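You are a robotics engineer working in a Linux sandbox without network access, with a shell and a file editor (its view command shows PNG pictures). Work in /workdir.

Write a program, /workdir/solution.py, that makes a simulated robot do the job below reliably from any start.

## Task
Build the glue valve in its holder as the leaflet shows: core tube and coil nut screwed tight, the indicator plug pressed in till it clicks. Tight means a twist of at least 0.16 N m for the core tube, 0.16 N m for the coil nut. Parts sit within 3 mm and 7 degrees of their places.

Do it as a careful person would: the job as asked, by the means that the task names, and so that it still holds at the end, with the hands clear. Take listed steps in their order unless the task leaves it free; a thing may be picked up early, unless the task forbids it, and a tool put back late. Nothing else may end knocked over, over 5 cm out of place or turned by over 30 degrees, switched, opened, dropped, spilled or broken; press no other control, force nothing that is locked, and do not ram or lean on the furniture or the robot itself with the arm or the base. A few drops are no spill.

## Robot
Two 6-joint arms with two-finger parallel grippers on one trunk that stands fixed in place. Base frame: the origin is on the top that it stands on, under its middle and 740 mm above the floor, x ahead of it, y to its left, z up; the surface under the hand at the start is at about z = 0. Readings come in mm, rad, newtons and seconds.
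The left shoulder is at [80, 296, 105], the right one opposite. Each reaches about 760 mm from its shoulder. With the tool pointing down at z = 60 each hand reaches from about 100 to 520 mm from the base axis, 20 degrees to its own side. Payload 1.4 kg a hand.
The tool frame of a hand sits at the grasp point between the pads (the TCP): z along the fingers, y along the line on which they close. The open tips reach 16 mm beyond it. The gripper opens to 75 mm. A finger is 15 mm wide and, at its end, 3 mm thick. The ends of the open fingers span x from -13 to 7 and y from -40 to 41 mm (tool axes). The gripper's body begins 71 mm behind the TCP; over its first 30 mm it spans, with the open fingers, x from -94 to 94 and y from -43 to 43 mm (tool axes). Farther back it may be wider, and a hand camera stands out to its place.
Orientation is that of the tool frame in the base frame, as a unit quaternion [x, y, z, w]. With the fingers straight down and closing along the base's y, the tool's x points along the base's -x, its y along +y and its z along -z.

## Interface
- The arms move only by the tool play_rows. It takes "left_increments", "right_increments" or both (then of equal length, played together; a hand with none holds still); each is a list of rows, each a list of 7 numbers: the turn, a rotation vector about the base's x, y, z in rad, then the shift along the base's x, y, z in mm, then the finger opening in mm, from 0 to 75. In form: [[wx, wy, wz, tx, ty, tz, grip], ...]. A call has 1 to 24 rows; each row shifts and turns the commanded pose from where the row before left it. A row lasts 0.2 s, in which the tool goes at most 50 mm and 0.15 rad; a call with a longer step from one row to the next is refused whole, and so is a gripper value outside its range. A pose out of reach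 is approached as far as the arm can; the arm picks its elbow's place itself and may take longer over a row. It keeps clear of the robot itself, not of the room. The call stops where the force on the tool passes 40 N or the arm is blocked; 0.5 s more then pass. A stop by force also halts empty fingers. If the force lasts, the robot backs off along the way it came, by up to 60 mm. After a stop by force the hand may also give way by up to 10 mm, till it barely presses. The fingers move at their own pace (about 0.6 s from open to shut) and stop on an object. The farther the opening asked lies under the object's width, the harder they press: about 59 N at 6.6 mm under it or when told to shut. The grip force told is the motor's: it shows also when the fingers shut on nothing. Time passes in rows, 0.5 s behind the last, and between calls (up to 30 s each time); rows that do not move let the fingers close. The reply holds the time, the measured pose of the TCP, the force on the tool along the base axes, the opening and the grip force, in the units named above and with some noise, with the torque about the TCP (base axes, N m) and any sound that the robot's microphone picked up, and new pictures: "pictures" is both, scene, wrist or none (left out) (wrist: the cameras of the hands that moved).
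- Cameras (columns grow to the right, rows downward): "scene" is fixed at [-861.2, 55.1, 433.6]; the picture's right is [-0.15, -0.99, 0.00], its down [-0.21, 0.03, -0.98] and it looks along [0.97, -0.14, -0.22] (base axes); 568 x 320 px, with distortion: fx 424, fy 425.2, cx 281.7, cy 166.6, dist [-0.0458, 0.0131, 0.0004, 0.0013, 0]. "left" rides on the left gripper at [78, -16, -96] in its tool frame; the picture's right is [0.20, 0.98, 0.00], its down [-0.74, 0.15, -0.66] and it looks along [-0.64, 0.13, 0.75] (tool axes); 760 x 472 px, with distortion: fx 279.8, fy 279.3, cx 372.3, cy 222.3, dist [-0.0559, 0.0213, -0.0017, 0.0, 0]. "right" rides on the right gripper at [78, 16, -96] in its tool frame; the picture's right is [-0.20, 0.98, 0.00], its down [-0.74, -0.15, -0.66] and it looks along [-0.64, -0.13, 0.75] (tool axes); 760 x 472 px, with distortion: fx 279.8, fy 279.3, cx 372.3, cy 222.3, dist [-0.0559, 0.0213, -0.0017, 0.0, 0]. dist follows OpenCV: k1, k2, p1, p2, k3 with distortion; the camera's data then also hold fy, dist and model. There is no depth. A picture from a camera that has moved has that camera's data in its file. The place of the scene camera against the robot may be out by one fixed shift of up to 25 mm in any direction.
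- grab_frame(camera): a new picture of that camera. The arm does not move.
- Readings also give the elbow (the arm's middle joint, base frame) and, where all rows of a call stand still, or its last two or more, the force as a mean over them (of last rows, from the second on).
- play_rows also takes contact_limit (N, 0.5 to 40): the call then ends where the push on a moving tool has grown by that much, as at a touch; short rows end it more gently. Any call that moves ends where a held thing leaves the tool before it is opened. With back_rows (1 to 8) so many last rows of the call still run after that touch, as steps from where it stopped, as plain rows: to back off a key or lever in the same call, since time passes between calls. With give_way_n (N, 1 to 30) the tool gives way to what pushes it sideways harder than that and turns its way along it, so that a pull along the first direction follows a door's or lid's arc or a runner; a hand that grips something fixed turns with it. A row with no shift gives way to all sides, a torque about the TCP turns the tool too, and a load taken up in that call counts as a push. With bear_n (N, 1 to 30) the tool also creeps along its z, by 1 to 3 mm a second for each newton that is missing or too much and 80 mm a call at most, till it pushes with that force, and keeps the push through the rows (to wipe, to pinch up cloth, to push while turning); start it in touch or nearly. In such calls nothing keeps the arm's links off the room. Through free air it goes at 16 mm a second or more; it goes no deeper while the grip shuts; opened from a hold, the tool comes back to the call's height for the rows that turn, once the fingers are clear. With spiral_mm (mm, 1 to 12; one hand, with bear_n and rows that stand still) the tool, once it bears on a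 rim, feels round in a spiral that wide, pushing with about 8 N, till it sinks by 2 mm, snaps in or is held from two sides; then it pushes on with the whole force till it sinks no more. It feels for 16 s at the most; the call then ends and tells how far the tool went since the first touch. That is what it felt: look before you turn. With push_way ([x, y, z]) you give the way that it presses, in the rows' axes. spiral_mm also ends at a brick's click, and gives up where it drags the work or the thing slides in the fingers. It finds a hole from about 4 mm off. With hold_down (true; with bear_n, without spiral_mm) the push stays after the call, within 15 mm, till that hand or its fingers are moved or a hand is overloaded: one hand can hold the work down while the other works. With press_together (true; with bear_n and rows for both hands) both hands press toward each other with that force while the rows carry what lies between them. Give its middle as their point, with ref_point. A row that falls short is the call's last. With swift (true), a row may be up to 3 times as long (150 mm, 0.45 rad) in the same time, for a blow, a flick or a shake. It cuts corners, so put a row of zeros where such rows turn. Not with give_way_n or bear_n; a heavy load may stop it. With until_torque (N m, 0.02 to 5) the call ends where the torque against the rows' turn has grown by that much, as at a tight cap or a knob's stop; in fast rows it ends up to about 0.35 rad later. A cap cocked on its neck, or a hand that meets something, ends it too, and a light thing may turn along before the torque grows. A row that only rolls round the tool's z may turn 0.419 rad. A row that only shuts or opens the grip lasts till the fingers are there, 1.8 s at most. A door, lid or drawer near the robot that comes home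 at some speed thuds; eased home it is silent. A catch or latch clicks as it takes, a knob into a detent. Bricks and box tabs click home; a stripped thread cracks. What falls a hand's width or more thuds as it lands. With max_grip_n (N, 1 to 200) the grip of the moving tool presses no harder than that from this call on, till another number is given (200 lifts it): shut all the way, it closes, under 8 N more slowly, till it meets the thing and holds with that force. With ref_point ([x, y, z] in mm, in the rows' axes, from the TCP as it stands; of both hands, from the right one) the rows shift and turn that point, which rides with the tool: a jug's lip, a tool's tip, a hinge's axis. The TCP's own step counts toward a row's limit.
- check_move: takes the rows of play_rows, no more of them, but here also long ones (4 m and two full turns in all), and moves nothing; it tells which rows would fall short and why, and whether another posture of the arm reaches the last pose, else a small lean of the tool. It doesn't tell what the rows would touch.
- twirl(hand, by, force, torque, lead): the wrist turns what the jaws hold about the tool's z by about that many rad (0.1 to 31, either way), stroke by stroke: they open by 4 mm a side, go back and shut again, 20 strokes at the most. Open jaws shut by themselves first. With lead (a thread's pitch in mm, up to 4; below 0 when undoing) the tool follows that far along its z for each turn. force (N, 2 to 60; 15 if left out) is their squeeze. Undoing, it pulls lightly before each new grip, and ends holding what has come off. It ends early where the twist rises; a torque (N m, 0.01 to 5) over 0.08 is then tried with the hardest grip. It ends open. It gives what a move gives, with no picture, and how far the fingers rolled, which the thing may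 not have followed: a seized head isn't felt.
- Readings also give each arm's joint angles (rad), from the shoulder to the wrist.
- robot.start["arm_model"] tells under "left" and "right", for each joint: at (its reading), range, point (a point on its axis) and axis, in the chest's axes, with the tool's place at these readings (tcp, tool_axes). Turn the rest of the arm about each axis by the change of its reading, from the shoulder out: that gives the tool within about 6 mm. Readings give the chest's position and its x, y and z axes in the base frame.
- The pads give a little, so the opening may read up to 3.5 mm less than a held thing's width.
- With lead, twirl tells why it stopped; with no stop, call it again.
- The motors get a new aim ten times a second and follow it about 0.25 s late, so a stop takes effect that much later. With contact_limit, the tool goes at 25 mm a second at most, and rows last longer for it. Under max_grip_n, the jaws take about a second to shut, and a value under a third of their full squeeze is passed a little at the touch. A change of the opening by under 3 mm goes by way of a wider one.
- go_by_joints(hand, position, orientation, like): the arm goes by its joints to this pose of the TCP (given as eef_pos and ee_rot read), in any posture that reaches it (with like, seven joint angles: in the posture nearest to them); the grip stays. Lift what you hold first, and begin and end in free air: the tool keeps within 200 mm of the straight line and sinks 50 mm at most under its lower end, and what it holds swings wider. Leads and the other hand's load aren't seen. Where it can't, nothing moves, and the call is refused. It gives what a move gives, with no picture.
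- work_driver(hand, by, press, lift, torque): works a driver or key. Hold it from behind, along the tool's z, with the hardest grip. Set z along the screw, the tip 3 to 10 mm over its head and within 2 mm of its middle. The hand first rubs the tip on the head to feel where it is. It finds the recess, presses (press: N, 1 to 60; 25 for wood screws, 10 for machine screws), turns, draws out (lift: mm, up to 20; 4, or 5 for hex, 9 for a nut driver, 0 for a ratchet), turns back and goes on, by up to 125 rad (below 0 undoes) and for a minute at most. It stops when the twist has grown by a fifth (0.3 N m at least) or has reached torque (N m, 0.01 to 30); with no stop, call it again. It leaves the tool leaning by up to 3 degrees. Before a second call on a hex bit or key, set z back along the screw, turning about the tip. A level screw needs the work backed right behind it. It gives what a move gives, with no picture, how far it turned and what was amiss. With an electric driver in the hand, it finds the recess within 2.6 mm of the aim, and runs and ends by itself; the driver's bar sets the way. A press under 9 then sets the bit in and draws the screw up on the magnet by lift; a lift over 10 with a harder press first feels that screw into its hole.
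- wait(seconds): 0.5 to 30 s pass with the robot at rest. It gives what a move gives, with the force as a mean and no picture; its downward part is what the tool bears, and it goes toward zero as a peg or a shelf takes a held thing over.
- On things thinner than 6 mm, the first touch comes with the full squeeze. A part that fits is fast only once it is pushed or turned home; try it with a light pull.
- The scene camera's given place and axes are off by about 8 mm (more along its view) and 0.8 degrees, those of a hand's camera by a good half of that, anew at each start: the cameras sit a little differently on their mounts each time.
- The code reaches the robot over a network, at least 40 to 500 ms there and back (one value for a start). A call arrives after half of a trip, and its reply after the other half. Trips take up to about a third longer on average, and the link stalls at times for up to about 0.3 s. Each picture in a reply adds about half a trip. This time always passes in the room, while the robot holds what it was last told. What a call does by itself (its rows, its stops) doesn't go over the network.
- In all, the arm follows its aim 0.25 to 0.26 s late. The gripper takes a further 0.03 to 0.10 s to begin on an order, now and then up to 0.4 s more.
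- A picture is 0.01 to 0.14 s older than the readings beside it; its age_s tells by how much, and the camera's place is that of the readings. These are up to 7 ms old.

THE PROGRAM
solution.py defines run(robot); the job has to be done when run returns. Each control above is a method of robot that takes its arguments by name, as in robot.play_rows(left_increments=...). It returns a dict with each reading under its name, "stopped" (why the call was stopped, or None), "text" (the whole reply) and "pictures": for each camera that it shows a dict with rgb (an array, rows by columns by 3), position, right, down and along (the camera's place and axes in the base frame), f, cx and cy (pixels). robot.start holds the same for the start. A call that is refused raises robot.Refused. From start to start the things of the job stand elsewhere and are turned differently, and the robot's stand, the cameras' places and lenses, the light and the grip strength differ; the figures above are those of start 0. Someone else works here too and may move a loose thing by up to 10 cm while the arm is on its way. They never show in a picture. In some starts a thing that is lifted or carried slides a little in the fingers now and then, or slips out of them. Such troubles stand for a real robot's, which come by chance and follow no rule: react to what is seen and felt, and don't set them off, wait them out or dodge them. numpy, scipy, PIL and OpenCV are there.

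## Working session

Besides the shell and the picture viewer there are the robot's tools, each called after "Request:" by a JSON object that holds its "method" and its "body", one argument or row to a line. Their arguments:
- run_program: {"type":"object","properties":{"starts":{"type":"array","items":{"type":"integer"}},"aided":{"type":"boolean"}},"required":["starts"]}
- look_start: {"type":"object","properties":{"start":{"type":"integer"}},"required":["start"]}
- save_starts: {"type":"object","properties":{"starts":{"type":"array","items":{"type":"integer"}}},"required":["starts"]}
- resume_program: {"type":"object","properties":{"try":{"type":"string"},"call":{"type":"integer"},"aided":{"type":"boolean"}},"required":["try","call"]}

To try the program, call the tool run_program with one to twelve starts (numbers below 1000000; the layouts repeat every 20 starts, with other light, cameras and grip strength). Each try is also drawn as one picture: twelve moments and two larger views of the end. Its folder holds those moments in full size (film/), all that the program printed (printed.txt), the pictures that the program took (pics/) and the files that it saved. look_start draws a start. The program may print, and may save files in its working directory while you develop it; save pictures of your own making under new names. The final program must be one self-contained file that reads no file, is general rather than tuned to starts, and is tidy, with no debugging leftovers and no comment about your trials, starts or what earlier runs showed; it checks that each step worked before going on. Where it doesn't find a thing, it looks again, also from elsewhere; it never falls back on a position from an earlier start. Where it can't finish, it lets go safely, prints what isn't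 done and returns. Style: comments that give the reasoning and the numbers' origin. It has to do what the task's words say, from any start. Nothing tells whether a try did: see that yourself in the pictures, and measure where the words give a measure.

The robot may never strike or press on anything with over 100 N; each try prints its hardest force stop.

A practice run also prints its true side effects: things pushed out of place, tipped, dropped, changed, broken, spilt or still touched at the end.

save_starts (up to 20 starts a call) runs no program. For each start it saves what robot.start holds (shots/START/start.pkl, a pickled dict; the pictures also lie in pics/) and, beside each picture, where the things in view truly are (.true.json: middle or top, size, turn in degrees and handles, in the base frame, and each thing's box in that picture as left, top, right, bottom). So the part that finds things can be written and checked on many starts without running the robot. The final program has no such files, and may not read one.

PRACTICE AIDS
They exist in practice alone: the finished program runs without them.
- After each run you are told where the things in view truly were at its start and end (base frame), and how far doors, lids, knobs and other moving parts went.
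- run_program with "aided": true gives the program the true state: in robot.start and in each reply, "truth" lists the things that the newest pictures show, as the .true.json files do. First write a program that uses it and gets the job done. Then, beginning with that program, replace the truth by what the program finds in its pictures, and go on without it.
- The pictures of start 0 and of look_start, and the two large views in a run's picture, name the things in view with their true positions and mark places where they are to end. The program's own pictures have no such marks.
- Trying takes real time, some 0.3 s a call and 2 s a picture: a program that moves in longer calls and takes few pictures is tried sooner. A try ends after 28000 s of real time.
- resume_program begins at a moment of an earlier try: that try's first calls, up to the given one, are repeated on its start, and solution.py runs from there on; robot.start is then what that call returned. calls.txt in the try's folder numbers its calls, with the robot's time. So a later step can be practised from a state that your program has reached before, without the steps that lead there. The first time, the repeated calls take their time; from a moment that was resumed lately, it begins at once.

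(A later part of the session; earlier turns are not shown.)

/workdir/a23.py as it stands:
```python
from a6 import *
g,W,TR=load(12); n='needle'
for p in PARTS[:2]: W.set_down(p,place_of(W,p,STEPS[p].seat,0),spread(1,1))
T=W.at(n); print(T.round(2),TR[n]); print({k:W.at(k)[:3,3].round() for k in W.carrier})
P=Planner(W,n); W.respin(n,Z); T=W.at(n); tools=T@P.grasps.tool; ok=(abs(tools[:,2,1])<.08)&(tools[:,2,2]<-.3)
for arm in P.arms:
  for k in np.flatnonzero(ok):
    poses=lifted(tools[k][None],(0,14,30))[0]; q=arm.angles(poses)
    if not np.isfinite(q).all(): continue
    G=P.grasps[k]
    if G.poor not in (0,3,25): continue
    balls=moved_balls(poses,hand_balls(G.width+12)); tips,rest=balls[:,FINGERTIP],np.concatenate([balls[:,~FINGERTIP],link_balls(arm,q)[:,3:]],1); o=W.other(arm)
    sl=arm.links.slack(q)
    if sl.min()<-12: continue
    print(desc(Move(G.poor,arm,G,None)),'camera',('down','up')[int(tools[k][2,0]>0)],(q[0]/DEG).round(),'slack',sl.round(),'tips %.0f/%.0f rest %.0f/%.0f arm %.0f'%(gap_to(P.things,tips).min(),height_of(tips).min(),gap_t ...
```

View /workdir/v/a.png

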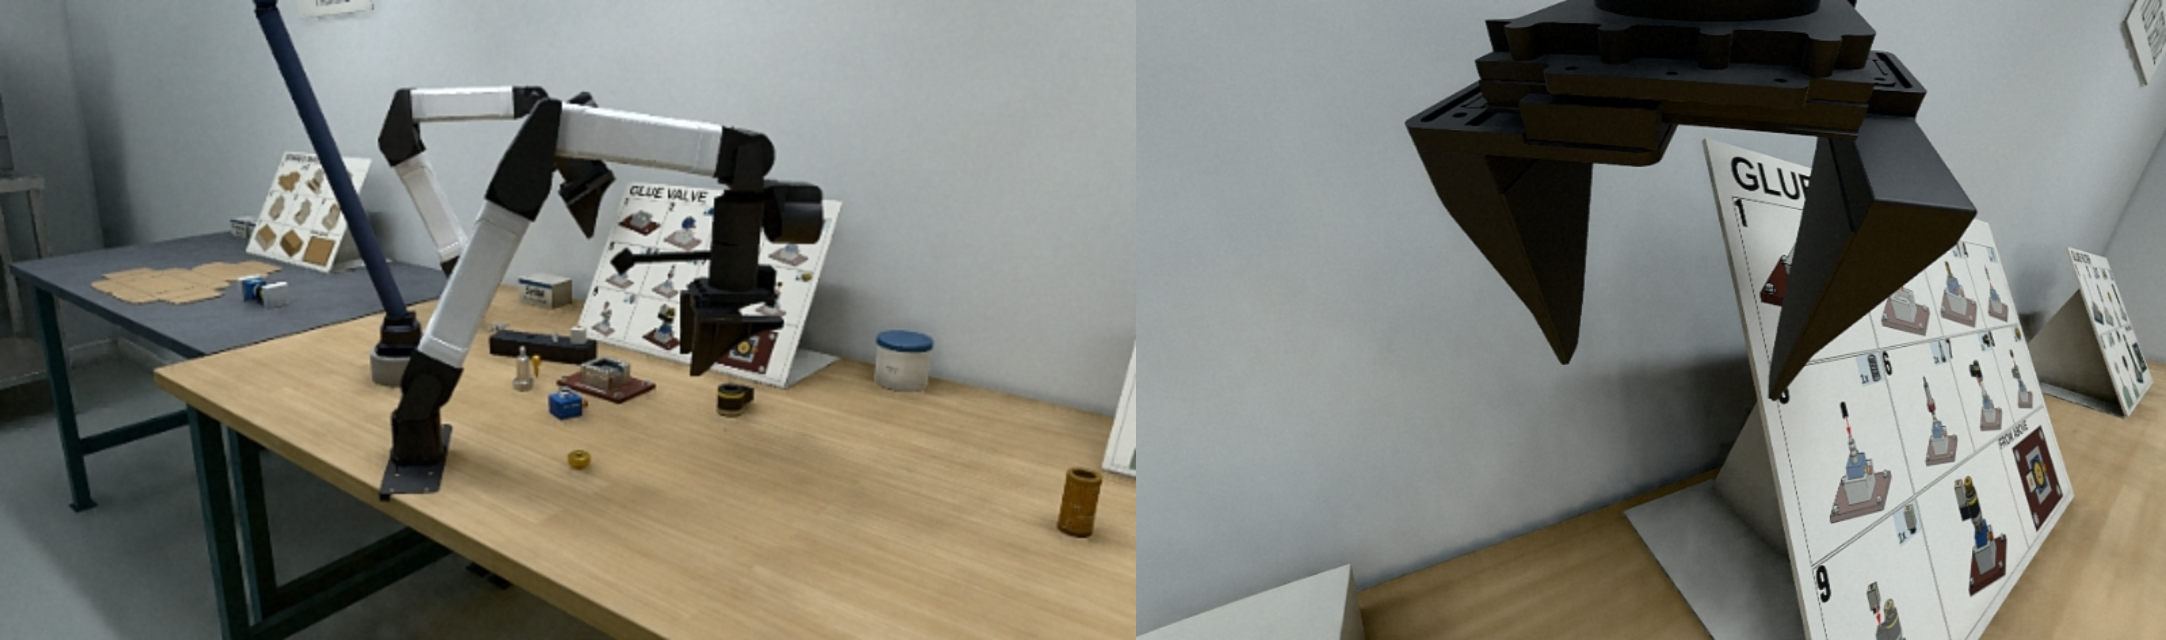

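```bash
cd /workdir; sed -i "s/^g,W,TR=load(12); n='needle'/W=world_from(sys.argv[1]); n='needle'; TR={n:0}/; /^for p in PARTS\[:2\]/d" a23.py; python3 a23.py runs/038_start52/ck_needle.pkl
```

```text
[[ -0.    -0.52  -0.85 172.65]
 [ -0.     0.85  -0.52 263.77]
 [  1.     0.    -0.     6.34]
 [  0.     0.     0.     1.  ]] 0
{'holder': array([315., -75.,   0.]), 'leaflet': array([494., 112.,  -0.]), 'rack': array([227.,  87.,  -0.]), 'plug': array([286.,  59.,  21.]), 'spring': array([246.,  77.,  24.]), 'coil': array([ 474., -196.,   -0.]), 'nut': array([ 249., -348.,    0.]), 'tube': array([189., -68.,   0.]), 'needle': array([173., 264.,   6.]), 'body': array([315., -75.,  25.]), 'nozzle': array([315., -75.,  13.])}
0.0 r lean -60 h 30.0 w 13 camera down [87. 60. 39. 59. 24. 49.] slack [29. 25. 19.] tips -2/-1 rest -44/35 arm -114
0.0 r lean -52 h 30.0 w 13 camera down [89. 53. 55. 46. 30. 49.] slack [42. 39. 35.] tips -4/-1 rest -45/24 arm -117
0.0 r lean -45 h 30.0 w 13 camera down [91. 48. 66. 35. 37. 48.] slack [51. 51. 47.] tips -5/-1 rest -44/7 arm -103
0.0 r lean -38 h 30.0 w 13 camera down [93. 45. 75. 23. 43. 46.] slack [45. 45. 45.] tips -6/-1 rest -44/-10 arm -83
0.0 r lean -30 h 30.0 w 13 camera down [95. 44. 83. 11. 50. 42.] slack [38. 38. 38.] tips -6/-0 rest -45/-27 arm -61
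0.0 r lean -22 h 30.0 w 13 camera down [97. 43. 90. -4. 56. 37.] slack [32. 32. 32.] tips -7/-0 rest -50/-44 arm -44
0.0 r lean 38 h 30.0 w 13 camera up [  99.   48.   88.   13.   47. -127.] slack [-9. -9. -9.] tips -9/-8 rest -68/-34 arm -57
0.0 r lean 45 h 30.0 w 13 camera up [  98.   47.   83.   23.   40. -125.] slack [-7. -7. -7.] tips -9/-2 rest -62/-21 arm -55
0.0 r lean 52 h 30.0 w 13 camera up [  97.   48.   77.   33.   33. -123.] slack [-5. -5. -5.] tips -9/-1 rest -54/-7 arm -61
0.0 r lean 60 h 30.0 w 13 camera up [  95.   49.   70.   43.   26. -123.] slack [-5. -5. -5.] tips -9/-1 rest -45/7 arm -69
0.0 r lean 68 h 30.0 w 13 camera up [  93.   51.   62.   52.   20. -123.] slack [-5. -5. -5.] tips -9/-1 rest -45/19 arm -85
0.0 r lean 75 h 30.0 w 13 camera up [  91.   56.   51.   63.   13. -124.] slack [-6. -6. -6.] tips -9/-1 rest -42/26 arm -104
3.0 r lean -52 h 20.0 w 13 camera down [88. 54. 52. 47. 30. 48.] slack [41. 38. 34.] tips 1/-1 rest -44/24 arm -117
3.0 r lean -45 h 20.0 w 13 camera down [90. 50. 64. 35. 36. 47.] slack [52. 50. 47.] tips -1/-1 rest -45/7 arm -109
3.0 r lean -38 h 20.0 w 13 camera down [92. 46. 73. 23. 43. 45.] slack [45. 45. 45.] tips -2/-1 rest -45/-10 arm -91
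3.0 r lean -30 h 20.0 w 13 camera down [94. 45. 82. 10. 49. 41.] slack [39. 39. 39.] tips -3/-0 rest -45/-27 arm -70
3.0 r lean -22 h 20.0 w 13 camera down [96. 44. 89. -4. 55. 36.] slack [33. 33. 33.] tips -4/-0 rest -46/-44 arm -49
3.0 r lean 38 h 20.0 w 13 camera up [  98.   49.   87.   12.   46. -128.] slack [-10. -10. -11.] tips -8/-8 rest -62/-34 arm -57
3.0 r lean 45 h 20.0 w 13 camera up [  97.   48.   82.   23.   40. -126.] slack [-8. -8. -8.] tips -8/-2 rest -56/-21 arm -56
3.0 r lean 52 h 20.0 w 13 camera up [  96.   48.   76.   33.   33. -124.] slack [-6. -6. -6.] tips -8/-1 rest -48/-7 arm -65
3.0 r lean 60 h 20.0 w 13 camera up [  94.   50.   68.   43.   26. -124.] slack [-6. -6. -6.] tips -8/-1 rest -44/7 arm -78
3.0 r lean 68 h 20.0 w 13 camera up [  92.   53.   59.   53.   19. -124.] slack [-6. -6. -6.] tips -8/-1 rest -42/19 arm -95
3.0 r lean 75 h 20.0 w 13 camera up [  90.   57.   47.   64.   13. -125.] slack [-7. -7. -7.] tips -7/-1 rest -44/26 arm -109
25.0 r lean -90 h 24.0 w 48 camera down [ 70.  41. 100. -22. -49. -24.] slack [39. 39. 39.] tips 11/1 rest -17/-49 arm -10
25.0 r lean -90 h 24.0 w 48 camera down [ 72.  41.  91.  -1. -43. -32.] slack [45. 45. 45.] tips 11/1 rest -19/-26 arm -32
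25.0 r lean -90 h 24.0 w 48 camera down [ 75.  43.  79.  17. -35. -37.] slack [53. 53. 53.] tips 11/1 rest -19/-3 arm -53
25.0 r lean -90 h 24.0 w 48 camera down [ 77.  48.  65.  35. -28. -39.] slack [53. 51. 47.] tips 5/1 rest -20/20 arm -60
25.0 r lean -90 h 24.0 w 48 camera down [ 79.  57.  44.  54. -20. -41.] slack [34. 31. 26.] tips -3/1 rest -32/36 arm -85
0.0 l lean -150 h 30.0 w 13 camera up [ 12.  38. 129.  75.  21. -10.] slack [13. 10.  7.] tips 9/-14 rest -12/-47 arm 458
0.0 l lean -142 h 30.0 w 13 camera up [ 11.  30. 132.  72.  20. -13.] slack [16. 13.  9.] tips 9/-8 rest 0/-34 arm 446
0.0 l lean -135 h 30.0 w 13 camera up [ 10.  21. 135.  69.  19. -16.] slack [19. 15. 11.] tips 9/-2 rest 6/-21 arm 434
0.0 l lean -128 h 30.0 w 13 camera up [  9.  13. 138.  66.  18. -19.] slack [22. 18. 14.] tips 9/-1 rest -2/-7 arm 422
0.0 l lean -120 h 30.0 w 13 camera up [  7.   5. 142.  64.  16. -22.] slack [24. 20. 16.] tips 9/-1 rest -8/7 arm 411
0.0 l lean -113 h 30.0 w 13 camera up [  4.  -4. 145.  62.  13. -26.] slack [26. 22. 17.] tips 9/-1 rest -12/19 arm 400
0.0 l lean -105 h 30.0 w 13 camera up [  1. -13. 147.  61.  11. -31.] slack [27. 23. 18.] tips 9/-1 rest -17/26 arm 391
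0.0 l lean -97 h 30.0 w 13 camera up [ -4. -21. 150.  60.   7. -36.] slack [25. 24. 19.] tips 7/-0 rest -23/33 arm 382
0.0 l lean -90 h 30.0 w 13 camera down [-10. -29. 152.  60.   2. -42.] slack [23. 24. 20.] tips 5/0 rest -19/39 arm 375
0.0 l lean -83 h 30.0 w 13 camera down [-18. -37. 154.  61.  -4. -50.] slack [21. 23. 19.] tips 3/-0 rest -27/39 arm 370
0.0 l lean -75 h 30.0 w 13 camera down [-29. -42. 156.  62. -11. -61.] slack [19. 22. 18.] tips 1/-1 rest -34/38 arm 366
0.0 l lean -68 h 30.0 w 13 camera down [-42. -44. 157.  65. -20. -73.] slack [18. 19. 16.] tips -1/-1 rest -40/37 arm 358
0.0 l lean -60 h 30.0 w 13 camera down [-57. -42. 157.  69. -28. -89.] slack [18. 16. 12.] tips -2/-1 rest -44/35 arm 332
0.0 l lean -52 h 30.0 w 13 camera down [ -71.  -36.  157.   73.  -34. -107.] slack [11. 11.  7.] tips -4/-1 rest -45/24 arm 315
0.0 l lean -45 h 30.0 w 13 camera down [ -82.  -26.  157.   76.  -37. -123.] slack [-5. -5. -5.] tips -5/-1 rest -44/7 arm 307
0.0 l lean 23 h 30.0 w 13 camera up [-112.   38.  147.   62.  -29.   16.] slack [26. 23. 18.] tips -9/-19 rest -33/-66 arm 255
0.0 l lean 30 h 30.0 w 13 camera up [-111.   28.  150.   60.  -28.   21.] slack [25. 24. 19.] tips -9/-14 rest -35/-47 arm 272
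0.0 l lean 38 h 30.0 w 13 camera up [-109.   17.  153.   59.  -26.   26.] slack [22. 23. 19.] tips -9/-8 rest -38/-34 arm 273
0.0 l lean 45 h 30.0 w 13 camera up [-107.    6.  155.   59.  -24.   32.] slack [20. 21. 18.] tips -9/-2 rest -41/-21 arm 278
0.0 l lean 52 h 30.0 w 13 camera up [-103.   -5.  157.   60.  -22.   38.] slack [18. 20. 17.] tips -9/-1 rest -44/-7 arm 286
0.0 l lean 60 h 30.0 w 13 camera up [-98. -16. 158.  62. -20.  46.] slack [17. 19. 16.] tips -9/-1 rest -45/7 arm 292
0.0 l lean 68 h 30.0 w 13 camera up [-91. -26. 159.  63. -16.  55.] slack [16. 19. 15.] tips -9/-1 rest -45/19 arm 292
0.0 l lean 75 h 30.0 w 13 camera up [-82. -34. 159.  65. -11.  65.] slack [16. 18. 14.] tips -9/-1 rest -42/26 arm 300
0.0 l lean 83 h 30.0 w 13 camera up [-70. -40. 158.  67.  -5.  78.] slack [17. 17. 13.] tips -9/-0 rest -44/33 arm 313
0.0 l lean 90 h 30.0 w 13 camera up [-55. -42. 157.  68.   2.  92.] slack [18. 16. 12.] tips -8/0 rest -45/39 arm 334
0.0 l lean 98 h 30.0 w 13 camera down [-41. -41. 155.  70.  10. 107.] slack [11. 11. 10.] tips -7/-0 rest -42/39 arm 362
0.0 l lean 105 h 30.0 w 13 camera down [-28. -36. 154.  72.  16. 121.] slack [-3. -3. -3.] tips -6/-1 rest -39/38 arm 390
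3.0 l lean -150 h 20.0 w 13 camera up [ 13.  39. 126.  77.  21.  -9.] slack [11.  8.  5.] tips 14/-14 rest -23/-47 arm 466
3.0 l lean -142 h 20.0 w 13 camera up [ 12.  31. 129.  73.  20. -12.] slack [15. 12.  8.] tips 14/-8 rest -10/-34 arm 453
3.0 l lean -135 h 20.0 w 13 camera up [ 11.  23. 133.  70.  18. -15.] slack [18. 14. 11.] tips 14/-2 rest 6/-21 arm 441
3.0 l lean -128 h 20.0 w 13 camera up [ 10.  15. 136.  67.  17. -18.] slack [21. 17. 13.] tips 14/-1 rest 3/-7 arm 429
3.0 l lean -120 h 20.0 w 13 camera up [  8.   7. 140.  65.  15. -21.] slack [23. 20. 15.] tips 14/-1 rest -5/7 arm 417
3.0 l lean -113 h 20.0 w 13 camera up [  6.  -2. 143.  62.  13. -25.] slack [26. 22. 17.] tips 14/-1 rest -11/19 arm 407
3.0 l lean -105 h 20.0 w 13 camera up [  3. -10. 146.  61.  10. -29.] slack [27. 23. 19.] tips 15/-1 rest -17/26 arm 397
3.0 l lean -97 h 20.0 w 13 camera up [ -2. -19. 149.  60.   7. -34.] slack [26. 24. 20.] tips 13/-0 rest -24/33 arm 388
3.0 l lean -90 h 20.0 w 13 camera down [ -7. -27. 151.  59.   2. -40.] slack [24. 25. 21.] tips 11/0 rest -22/39 arm 381
3.0 l lean -83 h 20.0 w 13 camera down [-14. -35. 153.  59.  -3. -47.] slack [22. 24. 21.] tips 8/-0 rest -20/39 arm 376
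3.0 l lean -75 h 20.0 w 13 camera down [-24. -41. 155.  60. -10. -56.] slack [20. 23. 20.] tips 6/-1 rest -28/38 arm 371
3.0 l lean -68 h 20.0 w 13 camera down [-36. -44. 157.  63. -19. -67.] slack [18. 21. 18.] tips 4/-1 rest -35/37 arm 368
3.0 l lean -60 h 20.0 w 13 camera down [-50. -44. 157.  66. -28. -82.] slack [18. 18. 14.] tips 2/-1 rest -40/35 arm 343
3.0 l lean -52 h 20.0 w 13 camera down [-65. -38. 158.  70. -35. -99.] slack [17. 14. 10.] tips 1/-1 rest -44/24 arm 322
3.0 l lean -45 h 20.0 w 13 camera down [ -77.  -29.  158.   74.  -39. -117.] slack [1. 1. 1.] tips -1/-1 rest -45/7 arm 311
3.0 l lean 23 h 20.0 w 13 camera up [-110.   38.  149.   60.  -31.   17.] slack [26. 25. 20.] tips -7/-19 rest -39/-65 arm 254
3.0 l lean 30 h 20.0 w 13 camera up [-109.   27.  152.   58.  -29.   23.] slack [23. 23. 20.] tips -8/-14 rest -40/-47 arm 275
3.0 l lean 38 h 20.0 w 13 camera up [-107.   16.  155.   58.  -28.   28.] slack [20. 21. 20.] tips -8/-8 rest -42/-34 arm 277
3.0 l lean 45 h 20.0 w 13 camera up [-104.    4.  157.   58.  -26.   34.] slack [18. 19. 19.] tips -8/-2 rest -44/-21 arm 283
3.0 l lean 52 h 20.0 w 13 camera up [-100.   -7.  159.   60.  -24.   41.] slack [16. 18. 17.] tips -8/-1 rest -45/-7 arm 291
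3.0 l lean 60 h 20.0 w 13 camera up [-94. -18. 160.  61. -21.  49.] slack [15. 18. 16.] tips -8/-1 rest -44/7 arm 295
3.0 l lean 68 h 20.0 w 13 camera up [-86. -28. 160.  63. -17.  59.] slack [15. 18. 15.] tips -8/-1 rest -42/19 arm 297
3.0 l lean 75 h 20.0 w 13 camera up [-76. -36. 159.  65. -12.  71.] slack [16. 18. 14.] tips -7/-1 rest -44/26 arm 306
3.0 l lean 83 h 20.0 w 13 camera up [-63. -41. 158.  67.  -5.  84.] slack [17. 17. 13.] tips -7/-0 rest -45/33 arm 322
3.0 l lean 90 h 20.0 w 13 camera up [-49. -42. 157.  68.   2.  98.] slack [18. 16. 12.] tips -6/0 rest -44/39 arm 346
3.0 l lean 98 h 20.0 w 13 camera down [-35. -39. 155.  70.   9. 113.] slack [5. 5. 5.] tips -4/-0 rest -40/39 arm 374
3.0 l lean 105 h 20.0 w 13 camera down [-23. -34. 153.  72.  15. 125.] slack [-7. -7. -7.] tips -3/-1 rest -34/38 arm 398
25.0 l lean -90 h 24.0 w 48 camera up [  -6.  -50.  158.   75.    2. -128.] slack [-10. -10. -10.] tips -23/2 rest -66/41 arm 372
25.0 l lean -90 h 24.0 w 48 camera up [  19.  -57.  162.   75.   12. -103.] slack [13. 10.  6.] tips -28/2 rest -68/33 arm 385
25.0 l lean -90 h 24.0 w 48 camera up [ 49. -52. 165.  76.  22. -72.] slack [10.  9.  5.] tips -31/1 rest -71/24 arm 300
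25.0 l lean -90 h 24.0 w 48 camera up [ 70. -37. 167.  72.  26. -48.] slack [ 8. 11.  6.] tips -34/1 rest -74/8 arm 293
25.0 l lean -90 h 24.0 w 48 camera up [ 83. -16. 168.  64.  28. -32.] slack [ 7.  9. 11.] tips -35/1 rest -71/-10 arm 365
25.0 l lean -90 h 24.0 w 48 camera up [ 89.   5. 166.  57.  28. -22.] slack [ 9. 10. 11.] tips -34/-5 rest -71/-28 arm 452
25.0 l lean -90 h 24.0 w 48 camera up [ 93.  24. 163.  53.  29. -15.] slack [12. 12. 12.] tips -28/-13 rest -71/-46 arm 470
25.0 l lean -90 h 24.0 w 48 camera up [ 95.  41. 159.  51.  30.  -9.] slack [16. 16. 15.] tips -27/-20 rest -72/-73 arm 477
25.0 l lean -90 h 24.0 w 48 camera up [-45.  51. 115.  87.  -8.   6.] slack [ 1. -1. -4.] tips 11/-20 rest -48/-76 arm 295
25.0 l lean -90 h 24.0 w 48 camera up [-45.  42. 119.  82.  -7.   7.] slack [6. 4. 1.] tips 11/-13 rest -47/-46 arm 295
25.0 l lean -90 h 24.0 w 48 camera up [-44.  32. 124.  77.  -7.   9.] slack [11.  8.  5.] tips 11/-5 rest -37/-28 arm 297
25.0 l lean -90 h 24.0 w 48 camera up [-43.  21. 129.  72.  -6.  11.] slack [16. 13.  9.] tips 11/1 rest -25/-10 arm 303
25.0 l lean -90 h 24.0 w 48 camera up [-42.  11. 134.  68.  -4.  14.] slack [20. 17. 13.] tips 11/1 rest -17/8 arm 313
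25.0 l lean -90 h 24.0 w 48 camera up [-41.  -1. 139.  64.  -3.  16.] slack [24. 21. 16.] tips 11/1 rest -11/24 arm 328
25.0 l lean -90 h 24.0 w 48 camera up [-38. -12. 145.  60.  -1.  19.] slack [28. 24. 19.] tips 11/2 rest -19/33 arm 344
25.0 l lean -90 h 24.0 w 48 camera up [-35. -25. 149.  58.   2.  23.] slack [26. 26. 21.] tips 11/2 rest -31/41 arm 361
25.0 l lean -90 h 24.0 w 48 camera down [-29. -37. 154.  58.   7.  28.] slack [21. 24. 23.] tips 5/2 rest -45/41 arm 383
25.0 l lean -90 h 24.0 w 48 camera down [-20. -50. 158.  59.  14.  36.] slack [17. 20. 22.] tips -0/1 rest -57/39 arm 401
25.0 l lean -90 h 24.0 w 48 camera down [ -4. -60. 161.  63.  26.  50.] slack [14. 17. 19.] tips -5/1 rest -50/36 arm 412
25.0 l lean -90 h 24.0 w 48 camera down [ 22. -61. 163.  71.  42.  76.] slack [12. 14. 11.] tips -10/1 rest -49/20 arm 385
25.0 l lean -90 h 24.0 w 48 camera down [ 52. -43. 164.  82.  50. 118.] slack [ 0.  0. -3.] tips -13/1 rest -60/-3 arm 305
```

```bash
cd /workdir; grep -l check_move dev/*.py; grep -h -E "robot's body|itself|own " runs/03*/printed.txt | cut -c1-260 | head -12; grep -E 'needle|lookout' runs/038_start52/trace.txt | cut -c1-170 | head -30
```

```text
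right hand would fall short: row 18, 19, 20, 21, 22, 23 (row 18: the arm would meet the robot's body; short by 4.0 mm and 0.0 rad; no clear posture reaches the last pose from here)
@337 ! play_rows None ["right hand out of reach, approached as far as the arm can: row 10 (row 10: the arm would meet the robot's body; short by 12.0 mm and 0.122 rad)"]
@481 ! play_rows None ["right hand out of reach, approached as far as the arm can: row 18 (row 18: the arm would meet the robot's body; short by 6.0 mm and 0.017 rad)"]
@955 ! play_rows None ["right hand out of reach, approached as far as the arm can: row 18 (row 18: the arm would meet the robot's body; short by 3.0 mm and 0.017 rad)"]
@1114 ! play_rows None ["right hand out of reach, approached as far as the arm can: row 18 (row 18: the arm would meet the robot's body; short by 6.0 mm and 0.017 rad)"]
@1293 ! play_rows None ["right hand out of reach, approached as far as the arm can: row 18 (row 18: the arm would meet the robot's body; short by 3.0 mm and 0.017 rad)"]
@106 ! play_rows None ["left hand out of reach, approached as far as the arm can: row 16 (row 16: the arm would meet the robot's body; short by 3.0 mm and 0.122 rad)"]
find needle 12 None ([143.0, 248.0, 6.0], 90)
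find needle 12 None ([143.0, 248.0, 6.0], 90)
48 r lookout holder hol=0.62/1.8 |  z -0.0 tilt 0.1
lookout [314. -75.  10.] ('right', array([ 266., -128.,  188.]))
find needle 13 None ([143.0, 248.0, 6.0], 90)
52 r lookout holder  |  z -0.0 tilt 0.1
lookout [ 494. -165.   10.] ('right', array([ 390., -138.,  170.]))
find needle 14 None ([143.0, 248.0, 6.0], 90)
56 r lookout holder  |  z -0.0 tilt 0.1
lookout [ 134. -435.   10.] ('right', array([ 117., -405.,  199.]))
find needle 15 None ([143.0, 248.0, 6.0], 90)
62 l lookout holder hol=0.63/0.7 |  z -0.0 tilt 0.1
lookout [134. 105.  10.] ('left', array([ 90., 182., 231.]))
find needle 16 None ([143.0, 248.0, 6.0], 90)
68 r lookout holder  |  z -0.0 tilt 0.1
lookout [674. -75.  10.] ('right', array([ 546., -108.,  213.]))
find needle 17 None ([143.0, 248.0, 6.0], 90)
74 l lookout holder hol=0.53/0.9 |  z -0.0 tilt 0.1
lookout [224. 105.  10.] ('left', array([182., 182., 234.]))
find needle 18 None ([143.0, 248.0, 6.0], 90)
81 r lookout holder  |  z -0.0 tilt 0.1
lookout [764. -75.  10.] ('right', array([ 512., -220.,  118.]))
find needle 19 None ([143.0, 248.0, 6.0], 90)
85 r lookout holder  |  z -0.0 tilt 0.1
lookout [ 584. -345.   10.] ('right', array([ 411., -346.,  177.]))
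find needle 20 None ([143.0, 248.0, 6.0], 90)
89 r lookout holder  |  z -0.0 tilt 0.1
lookout [ 314. -525.   10.] ('right', array([ 314., -417.,  165.]))
find needle 21 None ([143.0, 248.0, 6.0], 90)
94 r lookout holder hol=0.63/1.9 |  z -0.0 tilt 0.1
```

```bash
cd /workdir && ls && wc -l src/*.py && cat b.sh mk.py && cat a23.py
```

```text
a1.py
a10.py
a11.py
a12.py
a13.py
a14.py
a15.py
a16.py
a17.py
a18.py
a19.py
a2.py
a20.py
a21.py
a22.py
a23.py
a3.py
a4.py
a5.py
a6.py
a7.py
a8.py
a9.py
b.sh
dev
ed.py
ld.py
lib.py
m.sh
mk.py
mont.py
obs.py
off.py
pics
rp.py
runs
shapes.py
shots
solution.py
src
start0
t1.py
t10.py
t11.py
t2.py
t3.py
t4.py
t5.py
t6.py
t7.py
t8.py
t9.py
tab.py
trace.txt
u1.py
u10.py
u11.py
u12.py
u13.py
u14.py
u15.py
u16.py
u2.py
u3.py
u4.py
u5.py
u6.py
u7.py
u8.py
u9.py
v
w1.py
w2.py
w3.py
w4.py
w5.py
w6.py
w7.py
w8.py
w9.py
x1.py
x2.py
x3.py
x4.py
x5.py
x6.py
y1.py
y2.py
y3.py
y4.py
y5.py
y6.py
y7.py
z1.py
z2.py
z3.py
z4.py
z5.py
z6.py
z7.py
z8.py
   102 src/a_head.py
   115 src/b_solids.py
    88 src/c_models.py
   152 src/d_view.py
    76 src/e_links.py
   141 src/f_belief.py
   265 src/g_world.py
   176 src/h_find.py
    71 src/i_room.py
   186 src/j_motion.py
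   225 src/k_plan.py
   173 src/l_handle.py
   283 src/m_build.py
   141 src/n_task.py
  2194 total
cd /workdir; python3 mk.py dev/log.py dev/common.py dev/${1:-e2}.py
import glob,sys
def source(skip=()):
    return ''.join(open(f).read() for f in sorted(glob.glob('/workdir/src/[a-z]_*.py')) if f.split('/')[-1][0] not in skip)
if __name__=='__main__':
    s=source()
    for f in sys.argv[1:]: s+='\n\n'+open(f).read()
    compile(s,'solution.py','exec'); open('/workdir/solution.py','w').write(s); print(s.count('\n'),'lines')
from a6 import *
W=world_from(sys.argv[1]); n='needle'; TR={n:0}
T=W.at(n); print(T.round(2),TR[n]); print({k:W.at(k)[:3,3].round() for k in W.carrier})
P=Planner(W,n); W.respin(n,Z); T=W.at(n); tools=T@P.grasps.tool; ok=(abs(tools[:,2,1])<.08)&(tools[:,2,2]<-.3)
for arm in P.arms:
  for k in np.flatnonzero(ok):
    poses=lifted(tools[k][None],(0,14,30))[0]; q=arm.angles(poses)
    if not np.isfinite(q).all(): continue
    G=P.grasps[k]
    if G.poor not in (0,3,25): continue
    balls=moved_balls(poses,hand_balls(G.width+12)); tips,rest=balls[:,FINGERTIP],np.concatenate([balls[:,~FINGERTIP],link_balls(arm,q)[:,3:]],1); o=W.other(arm)
    sl=arm.links.slack(q)
    if sl.min()<-12: continue
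    print(desc(Move(G.poor,arm,G,None)),'camera',('down','up')[int(tools[k][2,0]>0)],(q[0]/DEG).round(),'slack',sl.round(),'tips %.0f/%.0f rest %.0f/%.0f arm %.0f'%(gap_to(P.things,tips).min(),height_of(tips).min(),gap_to(P.things,rest).min(),height_of(rest).min(),gap_to_arm(o,o.home,rest[:1])[0]))
```

```bash
cd /workdir && cat src/a_head.py src/b_solids.py src/c_models.py src/i_room.py
```

```text
"""Build the glue valve in its holder with two soft arms and their hand cameras.

Units are mm, rad and N; a pose is a 4 x 4 matrix; a small change of a pose is a
shift of its origin followed by a rotation vector (six numbers).
"""
import collections
import contextlib
import functools
import itertools

import cv2
import numpy as np
from scipy.spatial import ConvexHull

HANDS = ('right', 'left')
DEG = np.pi / 180
X, Y, Z = np.eye(3)


class Trouble(Exception):
    """A step did not work out; the text says what was seen or felt."""


class NotFound(Trouble):
    """A whole search has not shown a thing."""


# ---------------------------------------------------------------- poses

def skew(v):
    return np.cross(np.eye(3), np.asarray(v, float)[..., None, :])


def rot(v):
    """Rotation matrix of a rotation vector, or of a stack of them."""
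    K = skew(v)
    a = np.linalg.norm(v, axis=-1)[..., None, None]
    return np.eye(3) + np.sinc(a / np.pi) * K + np.sinc(a / 2 / np.pi) ** 2 / 2 * K @ K


def rotvec(T):
    return cv2.Rodrigues(np.ascontiguousarray(T[:3, :3]))[0].ravel()


def pose(p=(0, 0, 0), R=np.eye(3)):
    T = np.zeros(np.broadcast_shapes(np.shape(p)[:-1], R.shape[:-2]) + (4, 4))
    T[..., :3, :3], T[..., :3, 3], T[..., 3, 3] = R, p, 1
    return T


def turn(axis, degrees):
    return pose(R=rot(np.multiply.outer(np.radians(degrees), axis)))


def inv(T):
    return np.linalg.inv(T)


def apply(T, points):
    return np.asarray(points, float) @ T[:3, :3].T + T[:3, 3]


def norm(v):
    return np.linalg.norm(v, axis=-1)


def unit(v):
    return v / np.maximum(norm(v), 1e-12)[..., None]


def nudge(T, change):
    return pose(T[:3, 3] + change[:3], rot(change[3:]) @ T[:3, :3])


def change_to(T, start):
    """The change that nudges `start` to T."""
    return np.r_[T[:3, 3] - start[:3, 3], rotvec(T[:3, :3] @ start[:3, :3].T)]


def carry(lever):
    """Maps the change of a pose to that of a point fixed to it, `lever` away."""
    M = np.eye(6)
    M[:3, 3:] = -skew(lever)
    return M


def twice(T):
    """Turns both halves of a change by the rotation of T."""
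    return np.kron(np.eye(2), T[:3, :3])


def spread(mm, degrees):
    """Covariance of a pose from standard deviations (one number or three each)."""
    return np.diag(np.r_[np.ones(3) * mm, np.ones(3) * degrees * DEG] ** 2)


def heading(v):
    return np.degrees(np.arctan2(v[1], v[0]))


def angle_between(u, v):
    return np.degrees(np.arccos(np.clip(unit(u) @ unit(v), -1, 1)))


# ---------------------------------------------------------------- solids
# A model is a list of solids. Each solid tells the edges that an eye sees of it,
# where rays hit it, and how far points are from it.

class Lathe:
    """A turned solid: (radius, height) points, up the outside and then inward."""

    def __init__(self, paint, profile, T=np.eye(4), mute=()):
        self.paint, self.profile, self.T, self.back = paint, np.array(profile, float), T, inv(T)
        self.rings = [p for i, p in enumerate(self.profile) if p[0] > .5 and i not in mute]
        (r0, z0), (r1, z1) = self.profile[:-1].T, self.profile[1:].T
        self.bands = np.array([r0, z0, r1, z1])
        self.walls = self.bands[:, z1 > z0] if (z1 > z0).any() else self.bands
        self.corners = apply(T, [(r * np.cos(a), r * np.sin(a), z) for r, z in profile for a in np.radians(range(0, 360, 30))])

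    def edges(self, eye, gap):
        eye = apply(self.back, eye)
        points, ways = [np.zeros((0, 3))], [np.zeros((0, 3))]
        for r, z in self.rings:
            a = np.linspace(0, 2 * np.pi, max(8, int(2 * np.pi * r / gap)), endpoint=False)
            points.append(np.c_[r * np.cos(a), r * np.sin(a), z + 0 * a])
            ways.append(np.c_[-np.sin(a), np.cos(a), 0 * a])
        for r0, z0, r1, z1 in self.walls.T:
            if z1 - z0 < .9:
                continue
            # A cone's outline lies where its tangent plane passes through the eye.
            c = (r0 + (r1 - r0) * (eye[2] - z0) / (z1 - z0)) / max(norm(eye[:2]), 1e-6)
            for a in np.arctan2(eye[1], eye[0]) + np.arccos(c) * np.array([1, -1]) if abs(c) < 1 else ():
                out = np.array([np.cos(a), np.sin(a), 0])
                add_line(points, ways, r0 * out + z0 * Z, r1 * out + z1 * Z, gap)
        return apply(self.T, np.vstack(points)), np.vstack(ways) @ self.T[:3, :3].T

    def hit(self, eye, rays):
        e, d = apply(self.back, eye), rays @ self.T[:3, :3]
        r0, z0, r1, z1 = self.bands[:, :, None]
        rise = np.where(z1 == z0, 1e-3, z1 - z0)
        slope = (r1 - r0) / rise
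        u, w = r0 + slope * (e[2] - z0), slope * d[:, 2]
        a, b, c = d[:, 0] ** 2 + d[:, 1] ** 2 - w * w, d[:, :2] @ e[:2] - u * w, e[:2] @ e[:2] - u * u
        with np.errstate(all='ignore'):
            t = (np.sqrt(b * b - a * c) * [[[1]], [[-1]]] - b) / a
            share = (e[2] + t * d[:, 2] - z0) / rise
            return np.where((share >= 0) & (share <= 1) & (t > 0), t, np.inf).min((0, 1))

    def distance(self, points):
        p = apply(self.back, points)
        r0, z0, r1, z1 = self.walls[:, :, None]
        aside, along = norm(p[:, :2]) - np.maximum(r0, r1), np.maximum(z0 - p[:, 2], p[:, 2] - z1)
        outside = np.hypot(np.maximum(aside, 0), np.maximum(along, 0))
        return (outside + np.minimum(np.maximum(aside, along), 0)).min(0)


class Hull:
    """A convex solid. `lines` is 'all', 'outline' or None: the edges that show."""

    def __init__(self, paint, corners, lines='all'):
        self.paint, self.corners, self.lines = paint, np.array(corners, float), lines
        hull = ConvexHull(self.corners)
        self.faces = hull.equations
        self.creases = sorted(
            (*sorted(np.delete(corner_ids, k)), f, g)
            for f, (corner_ids, beside) in enumerate(zip(hull.simplices, hull.neighbors))
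            for k, g in enumerate(beside) if g > f and self.faces[f, :3] @ self.faces[g, :3] < .9999)

    def edges(self, eye, gap):
        points, ways = [np.zeros((0, 3))], [np.zeros((0, 3))]
        front = self.faces @ np.r_[eye, 1] > 0
        for i, j, f, g in self.creases if self.lines else ():
            if front[f] != front[g] or front[f] and self.lines == 'all':
                add_line(points, ways, self.corners[i], self.corners[j], gap)
        return np.vstack(points), np.vstack(ways)

    def hit(self, eye, rays):
        rate = rays @ self.faces[:, :3].T
        t = -(self.faces @ np.r_[eye, 1]) / np.where(rate == 0, 1e-12, rate)
        enter, leave = np.where(rate < 0, t, -np.inf).max(1), np.where(rate >= 0, t, np.inf).min(1)
        return np.where((enter < leave) & (enter > 0), enter, np.inf)

    def distance(self, points):
        return (points @ self.faces[:, :3].T + self.faces[:, 3]).max(1)


def add_line(points, ways, a, b, gap):
    n = int(norm(b - a) / gap + .5)
    points.append(a + np.outer((np.arange(n) + .5) / max(n, 1), b - a))
    ways.append(np.tile(unit(b - a), (n, 1)))


def box(paint, x, y, z, lines='all'):
    return Hull(paint, list(itertools.product(x, y, z)), lines)


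def corners_of(model):
    return np.vstack([solid.corners for solid in model])


def cast(placed, eye, rays):
    """How far each ray gets among (model, pose) pairs, and the paint that it meets (0: none)."""
    reach, paint = np.full(len(rays), np.inf), np.zeros(len(rays), np.uint8)
    for model, T in placed:
        e, d = apply(inv(T), eye), rays @ T[:3, :3]
        corners = corners_of(model)
        middle = (corners.min(0) + corners.max(0)) / 2 - e
        near = np.flatnonzero(middle @ middle - (d @ middle) ** 2 < norm(corners - e - middle).max() ** 2)
        for solid in model if len(near) else ():
            far = solid.hit(e, d[near])
            first = far < reach[near]
            reach[near[first]], paint[near[first]] = far[first], solid.paint
    return reach, paint


def first_hit(placed, eye, rays):
    return cast(placed, eye, rays)[0]


# ---------------------------------------------------------------- the things' shapes
# Measured in close pictures. A part's origin is the middle of its lower end, z is its axis as
# it sits in the valve, and x points to the red inlet or the socket.

WOOD, BLUE, BRASS, GREY, BLACK, RED, HIDDEN = range(7)      # the paints that are told apart
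MIRROR = 7                          # polished walls, which show the wood or the ceiling


def holder_model(g=(62, 44, 27, 6.7, 24.5, 35.8, 18.9, 8.9, 52.2, 34.1, 7.1, 1.75, 6)):
    a, b, c, plate, floor, top, pocket, notch, bolt_x, bolt_y, washer, thick, hole = g
    model = [box(RED, (-a, a), (-b, b), (0, plate)),
             box(GREY, (-c, c), (-c, c), (plate, floor)),
             box(GREY, (-c, -pocket), (-c, c), (floor, top)),
             box(GREY, (-28, 28), (-39, -33.5), (plate, plate + .1), None),       # the lettering
             Lathe(BLACK, [(hole, floor + .1), (0, floor + .1)])]
    for s in (1, -1):
        model += [box(GREY, (-pocket, c), (s * pocket, s * c), (floor, top)),
                  box(GREY, (pocket, c), (s * notch, s * pocket), (floor, top))]
        for x in (bolt_x, -bolt_x):
            T = pose((x, s * bolt_y, plate))
            model += [Lathe(GREY, [(washer, 0), (washer, thick), (0, thick)], T, mute=(0,)),
                      Lathe(GREY, [(4.7, thick), (4.7, thick + 4), (0, thick + 4)], T, mute=(0, 1))]
    return model


PAD = np.array([2.3, 0, 10])        # the middle of a pad's end, in the tool frame


@functools.lru_cache(100)
def hand_model(opening):
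    """The fingers, their rail and the motor, in the tool frame."""
    model = [box(BLACK, (-72, -10), (-64, 64), (-84, -60), None),
             box(BLACK, (-78, -8), (-43, 43), (-130, -84), None)]
    for s in (1, -1):
        tip = [(7.2, 3.2, 16.2), (7.2, -.2, 16.2), (-2.7, -.5, 13.8), (-2.7, 2.6, 13.8)]
        knee = [(7.4, 6.2, -8), (7.4, 0, -8), (-21.6, -.3, -8), (-21.6, 3, -8)]
        root = [(7.4, 26, -58), (7.4, 3.5, -58), (-62, 1.4, -58), (-62, 10, -58)]
        model += [Hull(BLACK, (np.array(ends + knee) + Y * opening / 2) * [1, s, 1], 'outline')
                  for ends in (tip, root)]
    return model


def along_x(height):
    return pose((0, 0, height)) @ turn(Y, 90)


def band(paint, radius, low, high):
    return Lathe(paint, [(radius + .05, low), (radius + .05, high)])


MODELS = {
    'holder': holder_model(),
    'body': [box(BLUE, (-18, 18), (-18, 18), (0, 26)),
             Lathe(GREY, [(9.85, 26), (9.85, 35.7), (6.75, 35.7), (6.75, 26)], mute=(3,)),
             Lathe(BRASS, [(6.2, 18), (6.2, 28.8), (0, 28.8)], along_x(11)),
             Lathe(RED, [(4.5, 28.8), (4.5, 33), (0, 33)], along_x(11))],
    'nozzle': [Lathe(BRASS, [(0, 0), (.85, 0), (3.6, 8.3), (3.6, 20.5), (6.45, 20.8), (6.45, 34), (3.85, 34), (0, 26)],
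                     mute=(2, 3))],
    'needle': [Lathe(GREY, [(0, 0), (.6, 0), (1.1, 2), (1.1, 14.3), (6.3, 14.8), (6.3, 40), (2.9, 40), (2.9, 48), (0, 48)],
                     mute=(2, 3)),
               band(BLACK, 6.3, 30.1, 32.8)],
    'spring': [Lathe(GREY, [(6, 0), (6, 18), (4.4, 18), (4.4, 0)], mute=(0, 3))],
    'tube': [Lathe(MIRROR, [(0, 0), (15, 0), (15, 13)]),
             Lathe(GREY, [(15, 13), (14.5, 13.9), (9, 13.9)], mute=(0, 1)),
             Lathe(MIRROR, [(9, 13.9), (9, 48.7)], mute=(0,)),
             Lathe(GREY, [(9, 48.7), (7.9, 50.2), (4, 50.2), (4, 63.1), (2.9, 65), (0, 65)], mute=(0,))],
    'coil': [Lathe(BLACK, [(0, 0), (17.9, 0), (17.9, 35.8), (9.5, 35.8), (9.5, 0)], mute=(4,)),
             band(BRASS, 17.9, 27.6, 33.1), band(WOOD, 17.9, 2, 8.6),
             box(BLACK, (14, 44.8), (-10.9, 10.9), (6.3, 26)),
             box(BLACK, (24.8, 40.8), (-5.5, 5.5), (25, 26.05))],
    'nut': [Lathe(BRASS, [(0, 0), (10, 0), (10, 5.3), (13.1, 5.6), (13.1, 15), (12.3, 16), (4.6, 16), (4.6, 0)],
                  mute=(1, 2, 7))],
    'plug': [box(GREY, (-10.8, 10.8), (-8.9, 8.9), (9, 32.8)),
             Lathe(BRASS, [(3.2, 32.8), (3.2, 35), (0, 35)], mute=(1,)),
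             box(BLACK, (-7.5, 7.5), (-5, 5), (0, 9))],
    'rack': [box(BLACK, (-90, 90), (-26, 26), (0, 30))],
    'leaflet': [Hull(HIDDEN, [(x, y, z) for x in (-216, 216) for y, z in ((-98, 0), (40, 275), (96, 0))]),
                box(HIDDEN, (-2000, 2000), (100, 300), (0, 2000))],         # the wall behind it
}
# The mast and the arms' feet, as thick as the robot's own guard takes them (asked with check_move).
MOUNTS = [Lathe(HIDDEN, [(62, 0), (62, 130), (34, 150), (34, 900)]),
          *(Lathe(HIDDEN, [(76, 0), (76, 125), (0, 125)], pose((60, y, 0))) for y in (-300, 300)),
          *(box(HIDDEN, (22, 102), (y - 97, y + 97), (0, 8)) for y in (-300, 300))], np.eye(4)
PARTS = ('body', 'nozzle', 'needle', 'spring', 'tube', 'coil', 'nut', 'plug')     # the leaflet's order
ROUND = ('nozzle', 'needle', 'spring', 'tube', 'nut')
LOOSE = ('rack', 'plug', 'spring', 'body', 'coil', 'nut', 'nozzle', 'tube', 'needle')   # the easily mistaken last


# ---------------------------------------------------------------- room to move

def finger_balls():
    """Balls (x, y from the pad, z, radius) that fill a finger's wedge."""
    balls = []
    for z in (14.5, 11, 7, 2, -4, -11, -20, -30, -41, -53):
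        far, thick = np.interp(-z, [-14, 8, 41, 53], [-2.7, -24, -60, -94]), np.interp(-z, [-16, 8, 58], [3.2, 6.2, 26])
        r = thick / 2
        balls += [(x, r, z, r) for x in np.linspace(7.3 - r, far + r, int(np.clip((7.3 - far) / thick + .5, 3, 5)))]
    return np.array(balls)


FINGER = finger_balls()
PALM = np.array([(x, y, -75, 14) for x in (-82, -44, -6) for y in (-45, -22, 0, 22, 45)]
                + [(-44, 0, -112, 42), (-44, 0, -160, 42), (30, 0, -105, 24), (78, 16, -98, 22), (78, -16, -98, 22)])
HAND = np.vstack([FINGER, FINGER * [1, -1, 1, 1], PALM])
FINGERTIP = HAND[:, 2] > -25


def hand_balls(opening):
    """The hand's balls for an opening, or for a stack of them."""
    outward = np.outer(np.repeat([1, -1, 0], [len(FINGER), len(FINGER), len(PALM)]), [0, .5, 0, 0])
    return HAND + np.multiply.outer(opening, outward)


@functools.lru_cache
def part_points(name):
    """Points on a part's edges, as balls of no size."""
    points = np.vstack([solid.edges(eye, 7)[0] for solid in MODELS[name] for eye in (np.array([300, 200, 400.]), np.array([-300, -200, -400.]))])
    points = points[np.unique(np.round(points / 5), axis=0, return_index=True)[1]]
    return np.c_[points, np.zeros(len(points))]


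def moved_balls(T, balls):
    centres = balls[..., :3] @ np.swapaxes(T[..., :3, :3], -1, -2) + T[..., None, :3, 3]
    return np.concatenate([centres, np.broadcast_to(balls[..., 3:], centres.shape[:-1] + (1,))], -1)


def link_balls(arm, q):
    """Balls along the upper arm and the forearm (up to 80 mm thick), the wrist and the motor that juts from it."""
    _, joints, axes = arm.links.chain(q)
    share = np.linspace(0, 1, 6)[:, None]
    centres = np.concatenate([joints[..., k, None, :] * (1 - share) + joints[..., k + 1, None, :] * share for k in (1, 2)]
                             + [joints[..., 4:5, :] - [[0], [60]] * axes[..., 4:5, :]], -2)
    return np.concatenate([centres, np.full(centres.shape[:-1] + (1,), 45.)], -1)


def gap_to_arm(arm, q, balls):
    """From an arm in a posture, less 60 mm: at up to that distance the robot's own guard stops the arms."""
    theirs = np.vstack([moved_balls(arm.tool(q), np.vstack([hand_balls(75)[::8], PALM[::2], PALM[-5:]])), link_balls(arm, q)])
    mine = balls[..., (balls.reshape(-1, *balls.shape[-2:])[0, :, 3] > 20) | (np.arange(balls.shape[-2]) % 4 == 0), None, :]
    return (norm(mine[..., :3] - theirs[:, :3]) - mine[..., 3] - theirs[:, 3]).min((-1, -2)) - 60


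def gap_to(placed, balls, far=40.):
    """Least distance, up to `far`, of each set of balls (n, m, 4) from (model, pose) pairs."""
    flat = balls.reshape(-1, 4)
    gap = np.full(len(flat), far)
    for model, T in placed:
        local, corners = apply(inv(T), flat[:, :3]), corners_of(model)
        outside = np.maximum(corners.min(0) - local, local - corners.max(0)).max(1)
        near = np.flatnonzero(outside - flat[:, 3] < gap)
        for solid in model if len(near) else ():
            gap[near] = np.minimum(gap[near], solid.distance(local[near]) - flat[near, 3])
    return gap.reshape(balls.shape[:-1]).min(-1)


def height_of(balls):
    return (balls[..., 2] - balls[..., 3]).min(-1)
```

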